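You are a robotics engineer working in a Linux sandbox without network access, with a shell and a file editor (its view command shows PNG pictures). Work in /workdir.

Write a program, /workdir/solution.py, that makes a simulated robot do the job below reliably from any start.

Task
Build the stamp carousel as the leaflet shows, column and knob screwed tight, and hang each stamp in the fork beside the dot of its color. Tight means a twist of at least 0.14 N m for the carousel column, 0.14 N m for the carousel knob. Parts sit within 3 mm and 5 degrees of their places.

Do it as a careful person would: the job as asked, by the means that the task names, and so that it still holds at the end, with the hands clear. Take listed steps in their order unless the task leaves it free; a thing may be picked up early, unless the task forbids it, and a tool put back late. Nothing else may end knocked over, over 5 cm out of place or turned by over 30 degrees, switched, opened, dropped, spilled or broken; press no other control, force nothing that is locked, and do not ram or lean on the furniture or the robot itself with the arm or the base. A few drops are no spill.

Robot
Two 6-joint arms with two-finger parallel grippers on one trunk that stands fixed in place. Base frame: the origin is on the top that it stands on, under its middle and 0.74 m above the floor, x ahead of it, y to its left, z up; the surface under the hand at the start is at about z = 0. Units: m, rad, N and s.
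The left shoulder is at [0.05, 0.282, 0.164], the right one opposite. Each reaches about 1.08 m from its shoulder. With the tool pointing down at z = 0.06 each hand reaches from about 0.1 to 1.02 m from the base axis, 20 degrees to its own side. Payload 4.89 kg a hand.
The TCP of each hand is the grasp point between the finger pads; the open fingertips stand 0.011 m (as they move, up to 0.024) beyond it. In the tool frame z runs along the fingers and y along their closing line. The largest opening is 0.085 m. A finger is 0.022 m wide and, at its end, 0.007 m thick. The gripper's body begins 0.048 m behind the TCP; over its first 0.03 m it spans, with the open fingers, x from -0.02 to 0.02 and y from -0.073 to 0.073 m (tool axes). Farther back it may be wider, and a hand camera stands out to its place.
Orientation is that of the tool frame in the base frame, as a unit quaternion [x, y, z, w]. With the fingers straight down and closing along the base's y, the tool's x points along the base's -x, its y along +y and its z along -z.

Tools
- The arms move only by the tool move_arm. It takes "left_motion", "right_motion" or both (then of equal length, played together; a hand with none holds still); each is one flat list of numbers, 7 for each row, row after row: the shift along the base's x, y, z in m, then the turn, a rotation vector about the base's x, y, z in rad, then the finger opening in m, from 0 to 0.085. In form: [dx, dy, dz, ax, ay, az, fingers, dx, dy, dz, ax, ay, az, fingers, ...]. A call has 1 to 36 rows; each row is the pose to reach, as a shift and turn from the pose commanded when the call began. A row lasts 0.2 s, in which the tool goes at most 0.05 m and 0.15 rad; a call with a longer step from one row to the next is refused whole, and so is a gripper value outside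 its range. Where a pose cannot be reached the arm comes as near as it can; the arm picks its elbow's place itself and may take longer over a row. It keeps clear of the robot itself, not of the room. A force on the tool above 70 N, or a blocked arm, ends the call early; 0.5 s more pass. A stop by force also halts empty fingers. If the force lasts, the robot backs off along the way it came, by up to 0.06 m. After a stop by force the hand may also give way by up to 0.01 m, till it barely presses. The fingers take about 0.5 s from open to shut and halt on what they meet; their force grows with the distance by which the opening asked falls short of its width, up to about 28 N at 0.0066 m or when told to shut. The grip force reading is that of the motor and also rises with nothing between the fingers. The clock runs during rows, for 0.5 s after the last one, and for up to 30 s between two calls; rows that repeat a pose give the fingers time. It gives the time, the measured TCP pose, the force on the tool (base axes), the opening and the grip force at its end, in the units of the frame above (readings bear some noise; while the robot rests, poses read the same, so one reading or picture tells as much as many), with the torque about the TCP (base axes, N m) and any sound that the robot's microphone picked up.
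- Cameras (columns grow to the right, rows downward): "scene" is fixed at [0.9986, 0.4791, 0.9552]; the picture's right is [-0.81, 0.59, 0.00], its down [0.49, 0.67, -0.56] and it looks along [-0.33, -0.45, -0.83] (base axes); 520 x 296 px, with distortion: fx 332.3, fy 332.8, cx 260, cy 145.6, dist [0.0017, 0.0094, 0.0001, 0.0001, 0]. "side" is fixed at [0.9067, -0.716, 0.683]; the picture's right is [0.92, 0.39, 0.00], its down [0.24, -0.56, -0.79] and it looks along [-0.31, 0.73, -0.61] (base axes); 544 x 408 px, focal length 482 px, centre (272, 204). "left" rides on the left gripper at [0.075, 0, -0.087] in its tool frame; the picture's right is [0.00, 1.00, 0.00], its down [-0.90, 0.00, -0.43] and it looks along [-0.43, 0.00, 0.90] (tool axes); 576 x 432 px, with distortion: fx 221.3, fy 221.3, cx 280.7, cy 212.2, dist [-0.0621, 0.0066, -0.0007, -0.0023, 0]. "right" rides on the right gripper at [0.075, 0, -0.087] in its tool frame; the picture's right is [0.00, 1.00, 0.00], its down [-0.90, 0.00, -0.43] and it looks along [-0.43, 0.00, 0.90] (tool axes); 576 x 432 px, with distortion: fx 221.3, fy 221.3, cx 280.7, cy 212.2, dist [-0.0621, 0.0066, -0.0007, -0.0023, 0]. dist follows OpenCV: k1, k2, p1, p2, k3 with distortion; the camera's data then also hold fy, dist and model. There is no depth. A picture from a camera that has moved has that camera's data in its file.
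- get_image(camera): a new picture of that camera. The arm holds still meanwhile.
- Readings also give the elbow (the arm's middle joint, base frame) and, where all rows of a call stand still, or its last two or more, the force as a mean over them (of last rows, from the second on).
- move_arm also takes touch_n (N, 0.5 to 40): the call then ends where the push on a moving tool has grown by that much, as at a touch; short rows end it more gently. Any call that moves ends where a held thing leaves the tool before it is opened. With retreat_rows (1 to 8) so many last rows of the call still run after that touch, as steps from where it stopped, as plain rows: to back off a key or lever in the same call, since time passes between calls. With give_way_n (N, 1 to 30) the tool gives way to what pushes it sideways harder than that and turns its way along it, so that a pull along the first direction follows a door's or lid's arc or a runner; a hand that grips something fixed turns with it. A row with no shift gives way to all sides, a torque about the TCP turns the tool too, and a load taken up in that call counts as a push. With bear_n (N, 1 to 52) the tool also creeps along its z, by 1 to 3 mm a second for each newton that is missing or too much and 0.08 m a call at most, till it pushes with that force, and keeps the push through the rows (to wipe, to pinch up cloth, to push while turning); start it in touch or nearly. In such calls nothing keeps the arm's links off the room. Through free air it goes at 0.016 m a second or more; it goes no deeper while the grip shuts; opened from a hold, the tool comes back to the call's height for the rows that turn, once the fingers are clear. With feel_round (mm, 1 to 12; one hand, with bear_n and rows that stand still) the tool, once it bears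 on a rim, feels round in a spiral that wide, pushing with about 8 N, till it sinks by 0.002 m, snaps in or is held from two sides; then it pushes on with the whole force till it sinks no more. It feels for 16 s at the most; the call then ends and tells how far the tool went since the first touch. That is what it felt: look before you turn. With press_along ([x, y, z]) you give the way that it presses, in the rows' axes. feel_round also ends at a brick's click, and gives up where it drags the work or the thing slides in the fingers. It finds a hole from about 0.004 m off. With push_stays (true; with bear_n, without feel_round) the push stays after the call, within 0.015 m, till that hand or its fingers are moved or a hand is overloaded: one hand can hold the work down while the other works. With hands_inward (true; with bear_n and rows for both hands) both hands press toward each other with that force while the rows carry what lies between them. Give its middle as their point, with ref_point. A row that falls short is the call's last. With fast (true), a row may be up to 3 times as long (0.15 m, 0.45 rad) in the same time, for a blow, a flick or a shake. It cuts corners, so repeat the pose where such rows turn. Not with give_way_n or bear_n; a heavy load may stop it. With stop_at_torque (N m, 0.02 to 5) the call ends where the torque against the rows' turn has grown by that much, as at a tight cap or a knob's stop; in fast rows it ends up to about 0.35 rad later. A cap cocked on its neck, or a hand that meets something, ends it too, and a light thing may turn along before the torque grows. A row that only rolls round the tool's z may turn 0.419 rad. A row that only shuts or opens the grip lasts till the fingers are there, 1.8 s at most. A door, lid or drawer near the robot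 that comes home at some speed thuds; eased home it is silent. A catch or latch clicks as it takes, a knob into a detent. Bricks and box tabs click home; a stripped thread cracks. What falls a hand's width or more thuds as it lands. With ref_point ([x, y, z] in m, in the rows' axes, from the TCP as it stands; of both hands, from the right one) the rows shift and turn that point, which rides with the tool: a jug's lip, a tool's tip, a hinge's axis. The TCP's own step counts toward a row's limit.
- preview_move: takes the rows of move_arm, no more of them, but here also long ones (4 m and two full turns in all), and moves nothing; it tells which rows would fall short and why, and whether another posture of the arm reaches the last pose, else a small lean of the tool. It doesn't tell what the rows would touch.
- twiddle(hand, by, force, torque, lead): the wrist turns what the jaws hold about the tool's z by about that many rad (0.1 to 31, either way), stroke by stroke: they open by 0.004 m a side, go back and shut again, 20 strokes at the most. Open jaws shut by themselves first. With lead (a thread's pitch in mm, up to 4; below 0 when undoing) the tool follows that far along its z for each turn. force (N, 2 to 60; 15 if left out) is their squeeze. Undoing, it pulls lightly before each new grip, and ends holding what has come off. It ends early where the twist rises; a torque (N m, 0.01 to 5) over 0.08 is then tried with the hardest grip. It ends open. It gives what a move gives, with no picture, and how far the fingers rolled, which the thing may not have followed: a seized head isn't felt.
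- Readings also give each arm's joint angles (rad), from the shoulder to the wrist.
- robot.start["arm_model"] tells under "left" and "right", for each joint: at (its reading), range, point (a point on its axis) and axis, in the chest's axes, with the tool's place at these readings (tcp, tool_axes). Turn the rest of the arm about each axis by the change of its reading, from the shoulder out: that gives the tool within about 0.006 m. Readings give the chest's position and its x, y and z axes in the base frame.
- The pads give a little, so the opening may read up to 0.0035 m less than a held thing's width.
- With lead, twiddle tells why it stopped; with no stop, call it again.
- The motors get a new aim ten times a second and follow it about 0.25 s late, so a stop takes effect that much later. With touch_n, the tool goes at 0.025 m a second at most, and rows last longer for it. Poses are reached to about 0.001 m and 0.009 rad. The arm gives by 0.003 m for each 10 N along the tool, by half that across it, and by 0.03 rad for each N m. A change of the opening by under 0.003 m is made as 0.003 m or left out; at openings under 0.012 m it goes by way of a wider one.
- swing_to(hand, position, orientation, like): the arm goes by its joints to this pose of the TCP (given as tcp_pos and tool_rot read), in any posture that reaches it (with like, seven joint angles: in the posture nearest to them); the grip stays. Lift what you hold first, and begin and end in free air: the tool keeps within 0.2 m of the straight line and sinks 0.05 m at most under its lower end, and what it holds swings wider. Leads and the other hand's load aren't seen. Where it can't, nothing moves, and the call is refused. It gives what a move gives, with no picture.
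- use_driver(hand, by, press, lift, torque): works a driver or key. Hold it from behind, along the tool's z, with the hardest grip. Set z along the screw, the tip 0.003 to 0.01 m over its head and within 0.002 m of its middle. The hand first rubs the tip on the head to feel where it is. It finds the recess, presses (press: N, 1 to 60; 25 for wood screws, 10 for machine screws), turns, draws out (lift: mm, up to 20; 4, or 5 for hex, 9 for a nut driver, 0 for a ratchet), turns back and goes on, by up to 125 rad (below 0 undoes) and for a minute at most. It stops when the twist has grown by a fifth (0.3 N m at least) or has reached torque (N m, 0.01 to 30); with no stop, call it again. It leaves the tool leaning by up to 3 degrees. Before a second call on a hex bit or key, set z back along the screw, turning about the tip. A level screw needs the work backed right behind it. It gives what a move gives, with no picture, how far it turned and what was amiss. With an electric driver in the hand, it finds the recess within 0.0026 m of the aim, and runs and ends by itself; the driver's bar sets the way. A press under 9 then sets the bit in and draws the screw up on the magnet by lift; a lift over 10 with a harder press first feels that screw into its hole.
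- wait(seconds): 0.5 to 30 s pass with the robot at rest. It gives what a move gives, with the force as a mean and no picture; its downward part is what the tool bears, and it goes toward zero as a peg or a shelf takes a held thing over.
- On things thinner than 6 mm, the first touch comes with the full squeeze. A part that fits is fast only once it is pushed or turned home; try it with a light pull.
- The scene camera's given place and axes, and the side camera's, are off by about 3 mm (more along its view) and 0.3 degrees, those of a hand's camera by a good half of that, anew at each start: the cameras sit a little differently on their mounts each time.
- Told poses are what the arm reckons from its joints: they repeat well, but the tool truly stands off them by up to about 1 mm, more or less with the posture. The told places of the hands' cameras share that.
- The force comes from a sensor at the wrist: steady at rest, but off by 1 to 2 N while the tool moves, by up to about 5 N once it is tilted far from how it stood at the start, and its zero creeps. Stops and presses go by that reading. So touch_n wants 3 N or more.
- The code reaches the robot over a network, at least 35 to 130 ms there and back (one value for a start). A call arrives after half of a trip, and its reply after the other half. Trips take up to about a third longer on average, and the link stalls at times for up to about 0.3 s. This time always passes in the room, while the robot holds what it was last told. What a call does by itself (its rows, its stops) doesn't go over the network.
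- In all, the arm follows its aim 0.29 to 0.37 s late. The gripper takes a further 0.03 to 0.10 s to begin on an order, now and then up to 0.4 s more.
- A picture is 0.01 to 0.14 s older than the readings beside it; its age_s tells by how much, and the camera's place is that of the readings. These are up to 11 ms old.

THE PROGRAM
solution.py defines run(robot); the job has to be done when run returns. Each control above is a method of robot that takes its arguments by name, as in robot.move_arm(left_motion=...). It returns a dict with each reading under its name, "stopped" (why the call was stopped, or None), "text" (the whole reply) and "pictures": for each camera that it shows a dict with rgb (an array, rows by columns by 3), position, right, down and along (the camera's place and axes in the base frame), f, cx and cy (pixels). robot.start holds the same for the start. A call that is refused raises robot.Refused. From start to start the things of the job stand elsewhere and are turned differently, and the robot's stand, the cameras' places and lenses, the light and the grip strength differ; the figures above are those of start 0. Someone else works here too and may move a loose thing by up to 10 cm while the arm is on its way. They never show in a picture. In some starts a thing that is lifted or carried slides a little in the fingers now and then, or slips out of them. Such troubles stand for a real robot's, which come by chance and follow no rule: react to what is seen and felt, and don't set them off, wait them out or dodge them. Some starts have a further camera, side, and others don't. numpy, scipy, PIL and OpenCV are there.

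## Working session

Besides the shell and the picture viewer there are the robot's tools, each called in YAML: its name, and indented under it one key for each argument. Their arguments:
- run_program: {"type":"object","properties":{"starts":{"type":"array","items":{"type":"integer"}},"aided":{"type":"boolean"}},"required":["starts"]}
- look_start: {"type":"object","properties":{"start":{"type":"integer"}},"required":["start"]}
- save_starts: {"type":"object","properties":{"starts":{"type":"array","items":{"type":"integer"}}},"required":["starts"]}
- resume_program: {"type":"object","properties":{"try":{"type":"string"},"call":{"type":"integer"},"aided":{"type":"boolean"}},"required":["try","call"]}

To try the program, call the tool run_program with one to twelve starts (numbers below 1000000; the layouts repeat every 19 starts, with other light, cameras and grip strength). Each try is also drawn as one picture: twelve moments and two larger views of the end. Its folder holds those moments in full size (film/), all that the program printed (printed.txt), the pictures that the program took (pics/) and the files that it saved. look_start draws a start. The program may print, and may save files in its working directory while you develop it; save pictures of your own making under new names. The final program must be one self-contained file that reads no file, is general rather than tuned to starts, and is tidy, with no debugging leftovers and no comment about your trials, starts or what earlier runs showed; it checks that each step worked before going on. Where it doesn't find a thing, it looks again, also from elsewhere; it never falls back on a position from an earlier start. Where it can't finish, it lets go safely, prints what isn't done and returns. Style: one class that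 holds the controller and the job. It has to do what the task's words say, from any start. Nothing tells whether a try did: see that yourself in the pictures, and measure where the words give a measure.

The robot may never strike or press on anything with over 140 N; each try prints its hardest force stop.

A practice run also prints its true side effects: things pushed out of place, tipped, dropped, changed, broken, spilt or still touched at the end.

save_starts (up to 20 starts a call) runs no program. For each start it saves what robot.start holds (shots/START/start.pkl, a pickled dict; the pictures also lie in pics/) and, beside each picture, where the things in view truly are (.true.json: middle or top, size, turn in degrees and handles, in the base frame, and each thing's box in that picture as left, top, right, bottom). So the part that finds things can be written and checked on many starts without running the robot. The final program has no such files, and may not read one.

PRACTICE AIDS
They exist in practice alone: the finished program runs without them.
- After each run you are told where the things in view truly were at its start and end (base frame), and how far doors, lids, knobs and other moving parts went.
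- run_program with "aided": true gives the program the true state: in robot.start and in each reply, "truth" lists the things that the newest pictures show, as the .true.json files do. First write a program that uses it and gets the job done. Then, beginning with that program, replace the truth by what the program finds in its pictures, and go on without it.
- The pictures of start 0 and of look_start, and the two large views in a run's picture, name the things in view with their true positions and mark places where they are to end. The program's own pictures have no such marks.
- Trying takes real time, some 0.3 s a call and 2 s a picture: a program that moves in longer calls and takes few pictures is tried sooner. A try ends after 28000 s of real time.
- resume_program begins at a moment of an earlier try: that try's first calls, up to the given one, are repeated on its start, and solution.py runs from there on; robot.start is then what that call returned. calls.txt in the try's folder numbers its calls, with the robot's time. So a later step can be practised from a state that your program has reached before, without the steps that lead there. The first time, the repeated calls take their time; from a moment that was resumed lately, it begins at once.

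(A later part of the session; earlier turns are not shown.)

run_program:
  starts: [109,108,111,105,106,107,110,112,113,104]
  aided: true

```text
start 109: the program ran to its end; ended at 2065 s after 707 calls; force stops 0; side effects: none; picture: runs/024_start109/film.png
truly, at the start (base frame, m): carousel foot middle [0.486, 0.041, 0.016], turned -31.0 degrees; carousel wheel middle [0.515, -0.235, 0.012], turned 107.0 degrees; paid stamp middle [0.57, 0.36, 0.038], turned -68.0 degrees; copy stamp middle [0.646, -0.312, 0.038], turned 75.0 degrees; draft stamp middle [0.63, 0.393, 0.038], turned -88.0 degrees; posted stamp middle [0.654, -0.167, 0.038], turned 102.0 degrees; entered stamp middle [0.565, 0.225, 0.038], turned 84.0 degrees; overdue stamp middle [0.645, 0.225, 0.038], turned 100.0 degrees; filed stamp middle [0.591, 0.473, 0.034], turned 43.0 degrees; void stamp middle [0.645, 0.3, 0.038], turned 92.0 degrees; carousel column middle [0.508, 0.321, 0.014], turned -48.0 degrees; carousel knob middle [0.428, 0.456, 0.01], turned -130.0 degrees; stamp tray middle [0.55, 0.3, 0.007], turned 90.0 degrees; wheel tray middle [0.55, -0.236, 0.006], turned 87.0 degrees; carousel leaflet middle [0.233, 0.128, 0.133], turned 102.0 degrees
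truly, at the end (base frame, m): carousel foot middle [0.485, 0.043, 0.016], turned -34.0 degrees; carousel wheel middle [0.486, 0.043, 0.098], turned 109.0 degrees; paid stamp middle [0.549, 0.065, 0.087], turned 109.0 degrees; copy stamp middle [0.646, -0.312, 0.038], turned 75.0 degrees; draft stamp middle [0.63, 0.393, 0.038], turned -88.0 degrees; posted stamp middle [0.654, -0.167, 0.038], turned 102.0 degrees; entered stamp middle [0.565, 0.225, 0.038], turned 84.0 degrees; overdue stamp middle [0.645, 0.225, 0.038], turned 100.0 degrees; filed stamp middle [0.591, 0.473, 0.034], turned 43.0 degrees; void stamp middle [0.645, 0.3, 0.038], turned 92.0 degrees; carousel column middle [0.485, 0.043, 0.068], turned -121.0 degrees; carousel knob middle [0.485, 0.043, 0.117], turned -132.0 degrees
Setback: the fingers met something on their way to the yellow stamp.
Setback: the fingers met something on their way to the yellow stamp.
Setback: the fingers met something on their way to the yellow stamp.
Setback: the fingers met something on their way to the yellow stamp.
Setback: the fingers met something on their way to the yellow stamp.
Setback: the fingers met something on their way to the yellow stamp.
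Setback: the fingers met something on their way to the yellow stamp.
Not done: hanging the yellow stamp, hanging the white stamp, hanging the purple stamp, hanging the blue stamp, hanging the green stamp, hanging the orange stamp, hanging the black stamp, the last check.

start 108: the program ran to its end; ended at 1372 s after 516 calls; force stops 0; side effects: none; picture: runs/024_start108/film.png
truly, at the start (base frame, m): carousel foot middle [0.374, -0.038, 0.016], turned 25.0 degrees; carousel wheel middle [0.567, -0.196, 0.012], turned 163.0 degrees; paid stamp middle [0.244, 0.204, 0.038], turned 121.0 degrees; copy stamp middle [0.704, -0.13, 0.038], turned 131.0 degrees; draft stamp middle [0.262, 0.297, 0.038], turned 139.0 degrees; posted stamp middle [0.587, -0.043, 0.038], turned 158.0 degrees; entered stamp middle [0.311, 0.134, 0.038], turned 129.0 degrees; overdue stamp middle [0.368, 0.191, 0.038], turned 145.0 degrees; filed stamp middle [0.13, 0.295, 0.034], turned 137.0 degrees; void stamp middle [0.315, 0.244, 0.038], turned 137.0 degrees; carousel column middle [0.176, 0.138, 0.014], turned -94.0 degrees; carousel knob middle [0.064, 0.218, 0.01], turned -93.0 degrees; wheel tray middle [0.588, -0.168, 0.006], turned 143.0 degrees; carousel leaflet middle [0.176, -0.236, 0.133], turned 145.0 degrees
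truly, at the end (base frame, m): carousel foot middle [0.374, -0.038, 0.016], turned 23.0 degrees; carousel wheel middle [0.374, -0.037, 0.098], turned 158.0 degrees; paid stamp middle [0.399, 0.024, 0.087], turned 158.0 degrees; copy stamp middle [0.349, 0.023, 0.087], turned -158.0 degrees; draft stamp middle [0.313, -0.013, 0.087], turned -112.0 degrees; posted stamp middle [0.312, -0.063, 0.087], turned -67.0 degrees; entered stamp middle [0.349, -0.099, 0.087], turned -22.0 degrees; overdue stamp middle [0.399, -0.098, 0.087], turned 22.0 degrees; filed stamp middle [0.435, -0.062, 0.087], turned 67.0 degrees; void stamp middle [0.436, -0.012, 0.087], turned 112.0 degrees; carousel column middle [0.374, -0.038, 0.068], turned -62.0 degrees; carousel knob middle [0.374, -0.038, 0.117], turned -97.0 degrees; carousel leaflet middle [0.176, -0.236, 0.133], turned 145.0 degrees
The carousel is built and all stamps hang in their forks.

start 111: the program ran to its end; ended at 1913 s after 728 calls; force stops 0; side effects: none; picture: runs/024_start111/film.png
truly, at the start (base frame, m): carousel foot middle [0.508, 0.049, 0.016], turned -43.0 degrees; carousel wheel middle [0.522, -0.237, 0.012], turned 100.0 degrees; paid stamp middle [0.535, 0.336, 0.038], turned 168.0 degrees; copy stamp middle [0.642, -0.33, 0.038], turned 68.0 degrees; draft stamp middle [0.614, 0.4, 0.038], turned 17.0 degrees; posted stamp middle [0.668, -0.187, 0.038], turned 95.0 degrees; entered stamp middle [0.579, 0.254, 0.038], turned 95.0 degrees; overdue stamp middle [0.658, 0.27, 0.038], turned 111.0 degrees; filed stamp middle [0.531, 0.413, 0.038], turned -92.0 degrees; void stamp middle [0.643, 0.343, 0.038], turned 103.0 degrees; carousel column middle [0.444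, 0.324, 0.017], turned -143.0 degrees; carousel knob middle [0.462, 0.384, 0.014], turned 101.0 degrees; wheel tray middle [0.556, -0.243, 0.006], turned 80.0 degrees; stamp tray middle [0.55, 0.325, 0.007], turned 101.0 degrees
truly, at the end (base frame, m): carousel foot middle [0.506, 0.048, 0.016], turned -44.0 degrees; carousel wheel middle [0.506, 0.048, 0.098], turned 101.0 degrees; paid stamp middle [0.572, 0.061, 0.087], turned 101.0 degrees; copy stamp middle [0.544, 0.104, 0.087], turned 146.0 degrees; draft stamp middle [0.493, 0.113, 0.087], turned -169.0 degrees; posted stamp middle [0.45, 0.087, 0.087], turned -123.0 degrees; entered stamp middle [0.441, 0.035, 0.087], turned -80.0 degrees; overdue stamp middle [0.469, -0.006, 0.087], turned -34.0 degrees; filed stamp middle [0.518, -0.017, 0.087], turned 12.0 degrees; void stamp middle [0.56, 0.011, 0.087], turned 55.0 degrees; carousel column middle [0.506, 0.048, 0.068], turned -162.0 degrees; carousel knob middle [0.506, 0.048, 0.117], turned 109.0 degrees; stamp tray middle [0.55, 0.325, 0.007], turned 101.0 degrees
Setback: the column slipped out of the fingers.
The carousel is built and all stamps hang in their forks.

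start 105: the program ran to its end; ended at 1448 s after 534 calls; force stops 0; side effects: none; picture: runs/024_start105/film.png
truly, at the start (base frame, m): carousel foot middle [0.486, 0.052, 0.016], turned -92.0 degrees; carousel wheel middle [0.494, -0.249, 0.012], turned 109.0 degrees; paid stamp middle [0.575, 0.287, 0.038], turned 103.0 degrees; copy stamp middle [0.628, -0.32, 0.038], turned 77.0 degrees; draft stamp middle [0.604, 0.382, 0.038], turned 122.0 degrees; posted stamp middle [0.629, -0.175, 0.038], turned 104.0 degrees; entered stamp middle [0.584, 0.213, 0.038], turned 90.0 degrees; overdue stamp middle [0.663, 0.222, 0.038], turned 106.0 degrees; filed stamp middle [0.584, 0.461, 0.034], turned 71.0 degrees; void stamp middle [0.647, 0.285, 0.038], turned 89.0 degrees; carousel column middle [0.431, 0.306, 0.019], turned 57.0 degrees; carousel knob middle [0.486, 0.334, 0.014], turned 61.0 degrees; stamp tray middle [0.56, 0.286, 0.007], turned 96.0 degrees; wheel tray middle [0.529, -0.25, 0.006], turned 89.0 degrees
truly, at the end (base frame, m): carousel foot middle [0.483, 0.054, 0.016], turned -100.0 degrees; carousel wheel middle [0.483, 0.054, 0.098], turned 106.0 degrees; paid stamp middle [0.547, 0.073, 0.087], turned 105.0 degrees; copy stamp middle [0.515, 0.113, 0.087], turned 151.0 degrees; draft stamp middle [0.464, 0.118, 0.087], turned -164.0 degrees; posted stamp middle [0.424, 0.087, 0.087], turned -119.0 degrees; entered stamp middle [0.418, 0.035, 0.087], turned -73.0 degrees; overdue stamp middle [0.451, -0.003, 0.087], turned -30.0 degrees; filed stamp middle [0.502, -0.008, 0.087], turned 17.0 degrees; void stamp middle [0.542, 0.022, 0.087], turned 61.0 degrees; carousel column middle [0.483, 0.054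, 0.068], turned 63.0 degrees; carousel knob middle [0.483, 0.054, 0.117], turned 61.0 degrees
The carousel is built and all stamps hang in their forks.

start 106: the program ran to its end; ended at 1322 s after 469 calls; force stops 0; side effects: none; picture: runs/024_start106/film.png
truly, at the start (base frame, m): carousel foot middle [0.486, 0.049, 0.016], turned 29.0 degrees; carousel wheel middle [0.515, -0.23, 0.012], turned 114.0 degrees; paid stamp middle [0.557, 0.286, 0.038], turned 99.0 degrees; copy stamp middle [0.654, -0.29, 0.038], turned 82.0 degrees; draft stamp middle [0.615, 0.357, 0.038], turned 109.0 degrees; posted stamp middle [0.645, -0.146, 0.038], turned 109.0 degrees; entered stamp middle [0.56, 0.211, 0.038], turned 86.0 degrees; overdue stamp middle [0.64, 0.215, 0.038], turned 102.0 degrees; filed stamp middle [0.584, 0.441, 0.034], turned -177.0 degrees; void stamp middle [0.637, 0.29, 0.038], turned 94.0 degrees; carousel column middle [0.502, 0.283, 0.014], turned 178.0 degrees; carousel knob middle [0.522, 0.351, 0.014], turned 107.0 degrees; wheel tray middle [0.55, -0.227, 0.006], turned 94.0 degrees; stamp tray middle [0.542, 0.286, 0.007], turned 92.0 degrees; carousel leaflet middle [0.199, 0.042, 0.133], turned 77.0 degrees
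truly, at the end (base frame, m): carousel foot middle [0.488, 0.05, 0.016], turned 34.0 degrees; carousel wheel middle [0.488, 0.05, 0.098], turned -177.0 degrees; paid stamp middle [0.484, 0.117, 0.087], turned -177.0 degrees; copy stamp middle [0.437, 0.095, 0.087], turned -131.0 degrees; draft stamp middle [0.421, 0.045, 0.087], turned -87.0 degrees; posted stamp middle [0.444, 0.001, 0.087], turned -42.0 degrees; entered stamp middle [0.491, -0.016, 0.087], turned 3.0 degrees; overdue stamp middle [0.536, 0.006, 0.087], turned 46.0 degrees; filed stamp middle [0.555, 0.054, 0.087], turned 94.0 degrees; void stamp middle [0.533, 0.1, 0.087], turned 139.0 degrees; carousel column middle [0.488, 0.05, 0.068], turned 122.0 degrees; carousel knob middle [0.488, 0.05, 0.117], turned 111.0 degrees
The carousel is built and all stamps hang in their forks.

start 107: the program ran to its end; ended at 1485 s after 547 calls; force stops 0; side effects: none; picture: runs/024_start107/film.png
truly, at the start (base frame, m): carousel foot middle [0.49, 0.0, 0.016], turned -3.0 degrees; carousel wheel middle [0.474, -0.234, 0.012], turned 105.0 degrees; paid stamp middle [0.489, 0.236, 0.038], turned -62.0 degrees; copy stamp middle [0.603, -0.316, 0.038], turned 73.0 degrees; draft stamp middle [0.574, 0.411, 0.034], turned -133.0 degrees; posted stamp middle [0.615, -0.171, 0.038], turned 100.0 degrees; entered stamp middle [0.521, 0.164, 0.038], turned 86.0 degrees; overdue stamp middle [0.601, 0.167, 0.038], turned 102.0 degrees; filed stamp middle [0.504, 0.301, 0.038], turned -6.0 degrees; void stamp middle [0.584, 0.27, 0.038], turned -151.0 degrees; carousel column middle [0.428, 0.263, 0.014], turned 54.0 degrees; carousel knob middle [0.472, 0.409, 0.01],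 turned -1.0 degrees; stamp tray middle [0.504, 0.238, 0.007], turned 92.0 degrees; wheel tray middle [0.509, -0.237, 0.006], turned 85.0 degrees
truly, at the end (base frame, m): carousel foot middle [0.487, 0.0, 0.016], turned -5.0 degrees; carousel wheel middle [0.487, 0.0, 0.098], turned 98.0 degrees; paid stamp middle [0.553, 0.01, 0.087], turned 98.0 degrees; copy stamp middle [0.528, 0.053, 0.087], turned 144.0 degrees; draft stamp middle [0.477, 0.066, 0.087], turned -172.0 degrees; posted stamp middle [0.434, 0.04, 0.087], turned -126.0 degrees; entered stamp middle [0.422, -0.009, 0.087], turned -82.0 degrees; overdue stamp middle [0.447, -0.054, 0.087], turned -36.0 degrees; filed stamp middle [0.498, -0.066, 0.087], turned 8.0 degrees; void stamp middle [0.541, -0.04, 0.087], turned 54.0 degrees; carousel column middle [0.487, 0.0, 0.068], turned -71.0 degrees; carousel knob middle [0.487, 0.0, 0.117], turned 0.0 degrees
The carousel is built and all stamps hang in their forks.

start 110: the program ran to its end; ended at 802 s after 285 calls; force stops 0; side effects: none; picture: runs/024_start110/film.png
truly, at the start (base frame, m): carousel foot middle [0.479, 0.031, 0.016], turned -161.0 degrees; carousel wheel middle [0.495, -0.221, 0.012], turned 97.0 degrees; paid stamp middle [0.545, 0.308, 0.038], turned 147.0 degrees; copy stamp middle [0.61, -0.32, 0.038], turned 65.0 degrees; draft stamp middle [0.618, 0.393, 0.038], turned 174.0 degrees; posted stamp middle [0.644, -0.179, 0.038], turned 92.0 degrees; entered stamp middle [0.565, 0.225, 0.038], turned 84.0 degrees; overdue stamp middle [0.645, 0.225, 0.038], turned 100.0 degrees; filed stamp middle [0.65, 0.458, 0.034], turned 156.0 degrees; void stamp middle [0.645, 0.3, 0.038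], turned 92.0 degrees; carousel column middle [0.432, 0.335, 0.016], turned -165.0 degrees; carousel knob middle [0.45, 0.471, 0.01], turned 122.0 degrees; stamp tray middle [0.55, 0.3, 0.007], turned 90.0 degrees; wheel tray middle [0.529, -0.229, 0.006], turned 77.0 degrees; carousel leaflet middle [0.216, 0.037, 0.133], turned 97.0 degrees
truly, at the end (base frame, m): carousel foot middle [0.478, 0.03, 0.016], turned -161.0 degrees; carousel wheel middle [0.478, 0.03, 0.098], turned 100.0 degrees; paid stamp middle [0.545, 0.308, 0.038], turned 147.0 degrees; copy stamp middle [0.61, -0.32, 0.038], turned 65.0 degrees; draft stamp middle [0.618, 0.393, 0.038], turned 174.0 degrees; posted stamp middle [0.644, -0.179, 0.038], turned 92.0 degrees; entered stamp middle [0.565, 0.225, 0.038], turned 84.0 degrees; overdue stamp middle [0.645, 0.225, 0.038], turned 100.0 degrees; filed stamp middle [0.65, 0.458, 0.034], turned 156.0 degrees; void stamp middle [0.645, 0.3, 0.038], turned 92.0 degrees; carousel column middle [0.478, 0.03, 0.069], turned -113.0 degrees; carousel knob middle [0.45, 0.471, 0.01], turned 122.0 degrees
Setback: the left hand doesn't get through.
Setback: the left hand doesn't get through.
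Setback: the left hand doesn't get through.
Setback: the left hand doesn't get through.
Setback: the fingers met something on their way to the knob.
Setback: the fingers met something on their way to the knob.
Setback: the fingers met something on their way to the knob.
Not done: mounting the knob, hanging the red stamp, hanging the yellow stamp, hanging the white stamp, hanging the purple stamp, hanging the blue stamp, hanging the green stamp, hanging the orange stamp, hanging the black stamp, the last check.

start 112: the program ran to its end; ended at 1296 s after 475 calls; force stops 0; side effects: none; picture: runs/024_start112/film.png
truly, at the start (base frame, m): carousel foot middle [0.496, 0.047, 0.016], turned -74.0 degrees; carousel wheel middle [0.516, -0.208, 0.012], turned 114.0 degrees; paid stamp middle [0.575, 0.289, 0.038], turned 98.0 degrees; copy stamp middle [0.656, -0.267, 0.038], turned 82.0 degrees; draft stamp middle [0.632, 0.344, 0.038], turned 35.0 degrees; posted stamp middle [0.645, -0.123, 0.038], turned 109.0 degrees; entered stamp middle [0.576, 0.214, 0.038], turned 85.0 degrees; overdue stamp middle [0.656, 0.215, 0.038], turned 101.0 degrees; filed stamp middle [0.636, 0.47, 0.034], turned 57.0 degrees; void stamp middle [0.631, 0.294, 0.038], turned -9.0 degrees; carousel column middle [0.514, 0.283, 0.014], turned 51.0 degrees; carousel knob middle [0.455, 0.45, 0.01], turned -50.0 degrees; stamp tray middle [0.56, 0.289, 0.007], turned 91.0 degrees; wheel tray middle [0.551, -0.205, 0.006], turned 94.0 degrees; carousel leaflet middle [0.233, -0.004, 0.133], turned 84.0 degrees
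truly, at the end (base frame, m): carousel foot middle [0.493, 0.048, 0.016], turned -76.0 degrees; carousel wheel middle [0.493, 0.048, 0.098], turned -179.0 degrees; paid stamp middle [0.492, 0.115, 0.087], turned -178.0 degrees; copy stamp middle [0.446, 0.094, 0.087], turned -134.0 degrees; draft stamp middle [0.427, 0.047, 0.087], turned -88.0 degrees; posted stamp middle [0.447, 0.0, 0.087], turned -43.0 degrees; entered stamp middle [0.494, -0.019, 0.087], turned 1.0 degrees; overdue stamp middle [0.542, 0.001, 0.087], turned 46.0 degrees; filed stamp middle [0.561, 0.049, 0.087], turned 93.0 degrees; void stamp middle [0.539, 0.096, 0.087], turned 136.0 degrees; carousel column middle [0.493, 0.048, 0.068], turned -113.0 degrees; carousel knob middle [0.493, 0.048, 0.117], turned -44.0 degrees
The carousel is built and all stamps hang in their forks.

start 113: the program ran to its end; ended at 1371 s after 493 calls; force stops 0; side effects: none; picture: runs/024_start113/film.png
truly, at the start (base frame, m): carousel foot middle [0.533, -0.033, 0.016], turned 30.0 degrees; carousel wheel middle [0.536, -0.342, 0.012], turned 108.0 degrees; paid stamp middle [0.53, 0.207, 0.038], turned -142.0 degrees; copy stamp middle [0.669, -0.417, 0.038], turned 76.0 degrees; draft stamp middle [0.571, 0.364, 0.034], turned -1.0 degrees; posted stamp middle [0.674, -0.272, 0.038], turned 103.0 degrees; entered stamp middle [0.565, 0.125, 0.038], turned 84.0 degrees; overdue stamp middle [0.645, 0.125, 0.038], turned 100.0 degrees; filed stamp middle [0.495, 0.291, 0.038], turned -152.0 degrees; void stamp middle [0.645, 0.2, 0.038], turned 92.0 degrees; carousel column middle [0.449, 0.24, 0.014], turned 92.0 degrees; carousel knob middle [0.475, 0.349, 0.01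], turned 43.0 degrees; wheel tray middle [0.571, -0.344, 0.006], turned 88.0 degrees; stamp tray middle [0.55, 0.2, 0.007], turned 90.0 degrees; carousel leaflet middle [0.233, 0.019, 0.133], turned 79.0 degrees
truly, at the end (base frame, m): carousel foot middle [0.531, -0.032, 0.016], turned 29.0 degrees; carousel wheel middle [0.532, -0.033, 0.098], turned 111.0 degrees; paid stamp middle [0.595, -0.008, 0.087], turned 111.0 degrees; copy stamp middle [0.559, 0.028, 0.087], turned 157.0 degrees; draft stamp middle [0.508, 0.029, 0.087], turned -159.0 degrees; posted stamp middle [0.471, -0.006, 0.087], turned -114.0 degrees; entered stamp middle [0.47, -0.056, 0.087], turned -69.0 degrees; overdue stamp middle [0.505, -0.093, 0.087], turned -25.0 degrees; filed stamp middle [0.556, -0.094, 0.087], turned 21.0 degrees; void stamp middle [0.592, -0.06, 0.087], turned 66.0 degrees; carousel column middle [0.531, -0.032, 0.068], turned -71.0 degrees; carousel knob middle [0.531, -0.032, 0.117], turned 53.0 degrees
The carousel is built and all stamps hang in their forks.

start 104: the program ran to its end; ended at 1451 s after 543 calls; force stops 0; side effects: none; picture: runs/024_start104/film.png
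truly, at the start (base frame, m): carousel foot middle [0.458, -0.011, 0.016], turned -137.0 degrees; carousel wheel middle [0.491, -0.268, 0.012], turned 109.0 degrees; paid stamp middle [0.506, 0.236, 0.038], turned 97.0 degrees; copy stamp middle [0.624, -0.341, 0.038], turned 77.0 degrees; draft stamp middle [0.543, 0.401, 0.034], turned 163.0 degrees; posted stamp middle [0.628, -0.196, 0.038], turned 104.0 degrees; entered stamp middle [0.506, 0.161, 0.038], turned 84.0 degrees; overdue stamp middle [0.586, 0.161, 0.038], turned 100.0 degrees; filed stamp middle [0.506, 0.311, 0.038], turned 81.0 degrees; void stamp middle [0.574, 0.264, 0.038], turned -24.0 degrees; carousel column middle [0.427, 0.29, 0.014], turned 172.0 degrees; carousel knob middle [0.404, 0.401, 0.01], turned 149.0 degrees; wheel tray middle [0.526, -0.269, 0.006], turned 89.0 degrees; stamp tray middle [0.491, 0.236, 0.007], turned 90.0 degrees
truly, at the end (base frame, m): carousel foot middle [0.453, -0.01, 0.016], turned -142.0 degrees; carousel wheel middle [0.453, -0.01, 0.098], turned 110.0 degrees; paid stamp middle [0.516, 0.012, 0.087], turned 110.0 degrees; copy stamp middle [0.482, 0.051, 0.087], turned 154.0 degrees; draft stamp middle [0.43, 0.054, 0.087], turned -160.0 degrees; posted stamp middle [0.393, 0.018, 0.087], turned -116.0 degrees; entered stamp middle [0.389, -0.033, 0.087], turned -70.0 degrees; overdue stamp middle [0.425, -0.07, 0.087], turned -25.0 degrees; filed stamp middle [0.475, -0.073, 0.087], turned 20.0 degrees; void stamp middle [0.513, -0.038, 0.087], turned 65.0 degrees; carousel column middle [0.453, -0.01, 0.068], turned -40.0 degrees; carousel knob middle [0.453, -0.01, 0.117], turned 147.0 degrees; stamp tray middle [0.491, 0.236, 0.007],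 turned 90.0 degrees
The carousel is built and all stamps hang in their forks.
```

```bash
cd /workdir && wc -l src/* && ls runs | tail -30
```

```text
   64 src/00_head.py
   19 src/05_class.py
  175 src/10_shapes.py
  224 src/20_vision.py
  158 src/25_recognition.py
  246 src/30_motion.py
  159 src/35_looking.py
  233 src/40_handling.py
  240 src/50_job.py
    4 src/90_tail.py
 1522 total
018_start66
018_start67
018_start68
019_start57
019_start60
019_start61
019_start63
020_start61
021_start77
021_start78
021_start79
021_start81
021_start82
021_start83
021_start84
021_start89
021_start90
021_start92
022_start90
023_start13
024_start104
024_start105
024_start106
024_start107
024_start108
024_start109
024_start110
024_start111
024_start112
024_start113
```

```bash
cd /workdir && cat dev/L.sh && dev/L.sh 024_start109 'STEP|SETBACK|SNAG|make_room|shift_leaflet|MOVED|LOST|stopped|blocked|leaflet' 260 | head -80
```

```text
#!/bin/bash
# L.sh run [pattern] [width]
grep -aE "${2:-.}" /workdir/runs/$1/log.txt | sed "s/move_arm //; s/'//g; s/  */ /g; s/Stopped at row/stop/; s/the push on the tool had grown.*//" | cut -c1-${3:-190}
[0 0] STEP survey
[13 15] register leaflet [0.6 0.36 0.28]
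[60 117] leaflet d=(20.7,2.2,z0.0) tilt0.0/0; first tray d=(0.7,-2.1,z-0.0) tilt0.0/0 OLD; second tray d=(1.2,1.7,z-0.0) tilt0.0/0 OLD; foot d=(1.9,2.2,z-0.0) tilt0.0/0; wheel d=(0.6,-1.0,z0.0) yaw-89.9 tilt0.0/0; yellow d=(0.9,2.2,z0.0) yaw179.4 tilt0.0/0; gr
[60 117] STEP mount column
[112 369] twiddle r {hand: right, by: 18, force: 20, torque: 0.1, lead: 1.25} z=0.0810 F [0. 0.1 0.1] Mz 0.01 w 0.0252 | the twist at the wrist rose to the torque asked for fingers rolled: 5.742 strokes: 5 stopped: the twist at the wrist rose to the torque ask
[131 417] STEP mount wheel
[152 464] STEP mount knob
[205 723] twiddle l {hand: left, by: 18, force: 20, torque: 0.1, lead: 1.05} z=0.1320 F [-0.4 0.2 0.3] Mz 0.05 w 0.0452 | the twist at the wrist rose to the torque asked for fingers rolled: 1.431 strokes: 3 stopped: the twist at the wrist rose to the torque as
[216 742] STEP hang red
[292 892] STEP hang yellow
[343 1046] SETBACK RuntimeError(the fingers met something on their way to the yellow stamp)
[352 1070] STEP hang yellow
[403 1214] SETBACK RuntimeError(the fingers met something on their way to the yellow stamp)
[412 1238] STEP hang yellow
[463 1381] SETBACK RuntimeError(the fingers met something on their way to the yellow stamp)
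[472 1405] STEP hang yellow
[523 1549] SETBACK RuntimeError(the fingers met something on their way to the yellow stamp)
[532 1573] STEP hang yellow
[583 1716] SETBACK RuntimeError(the fingers met something on their way to the yellow stamp)
[592 1740] STEP hang yellow
[643 1882] SETBACK RuntimeError(the fingers met something on their way to the yellow stamp)
[652 1907] STEP hang yellow
[703 2052] SETBACK RuntimeError(the fingers met something on their way to the yellow stamp)
```

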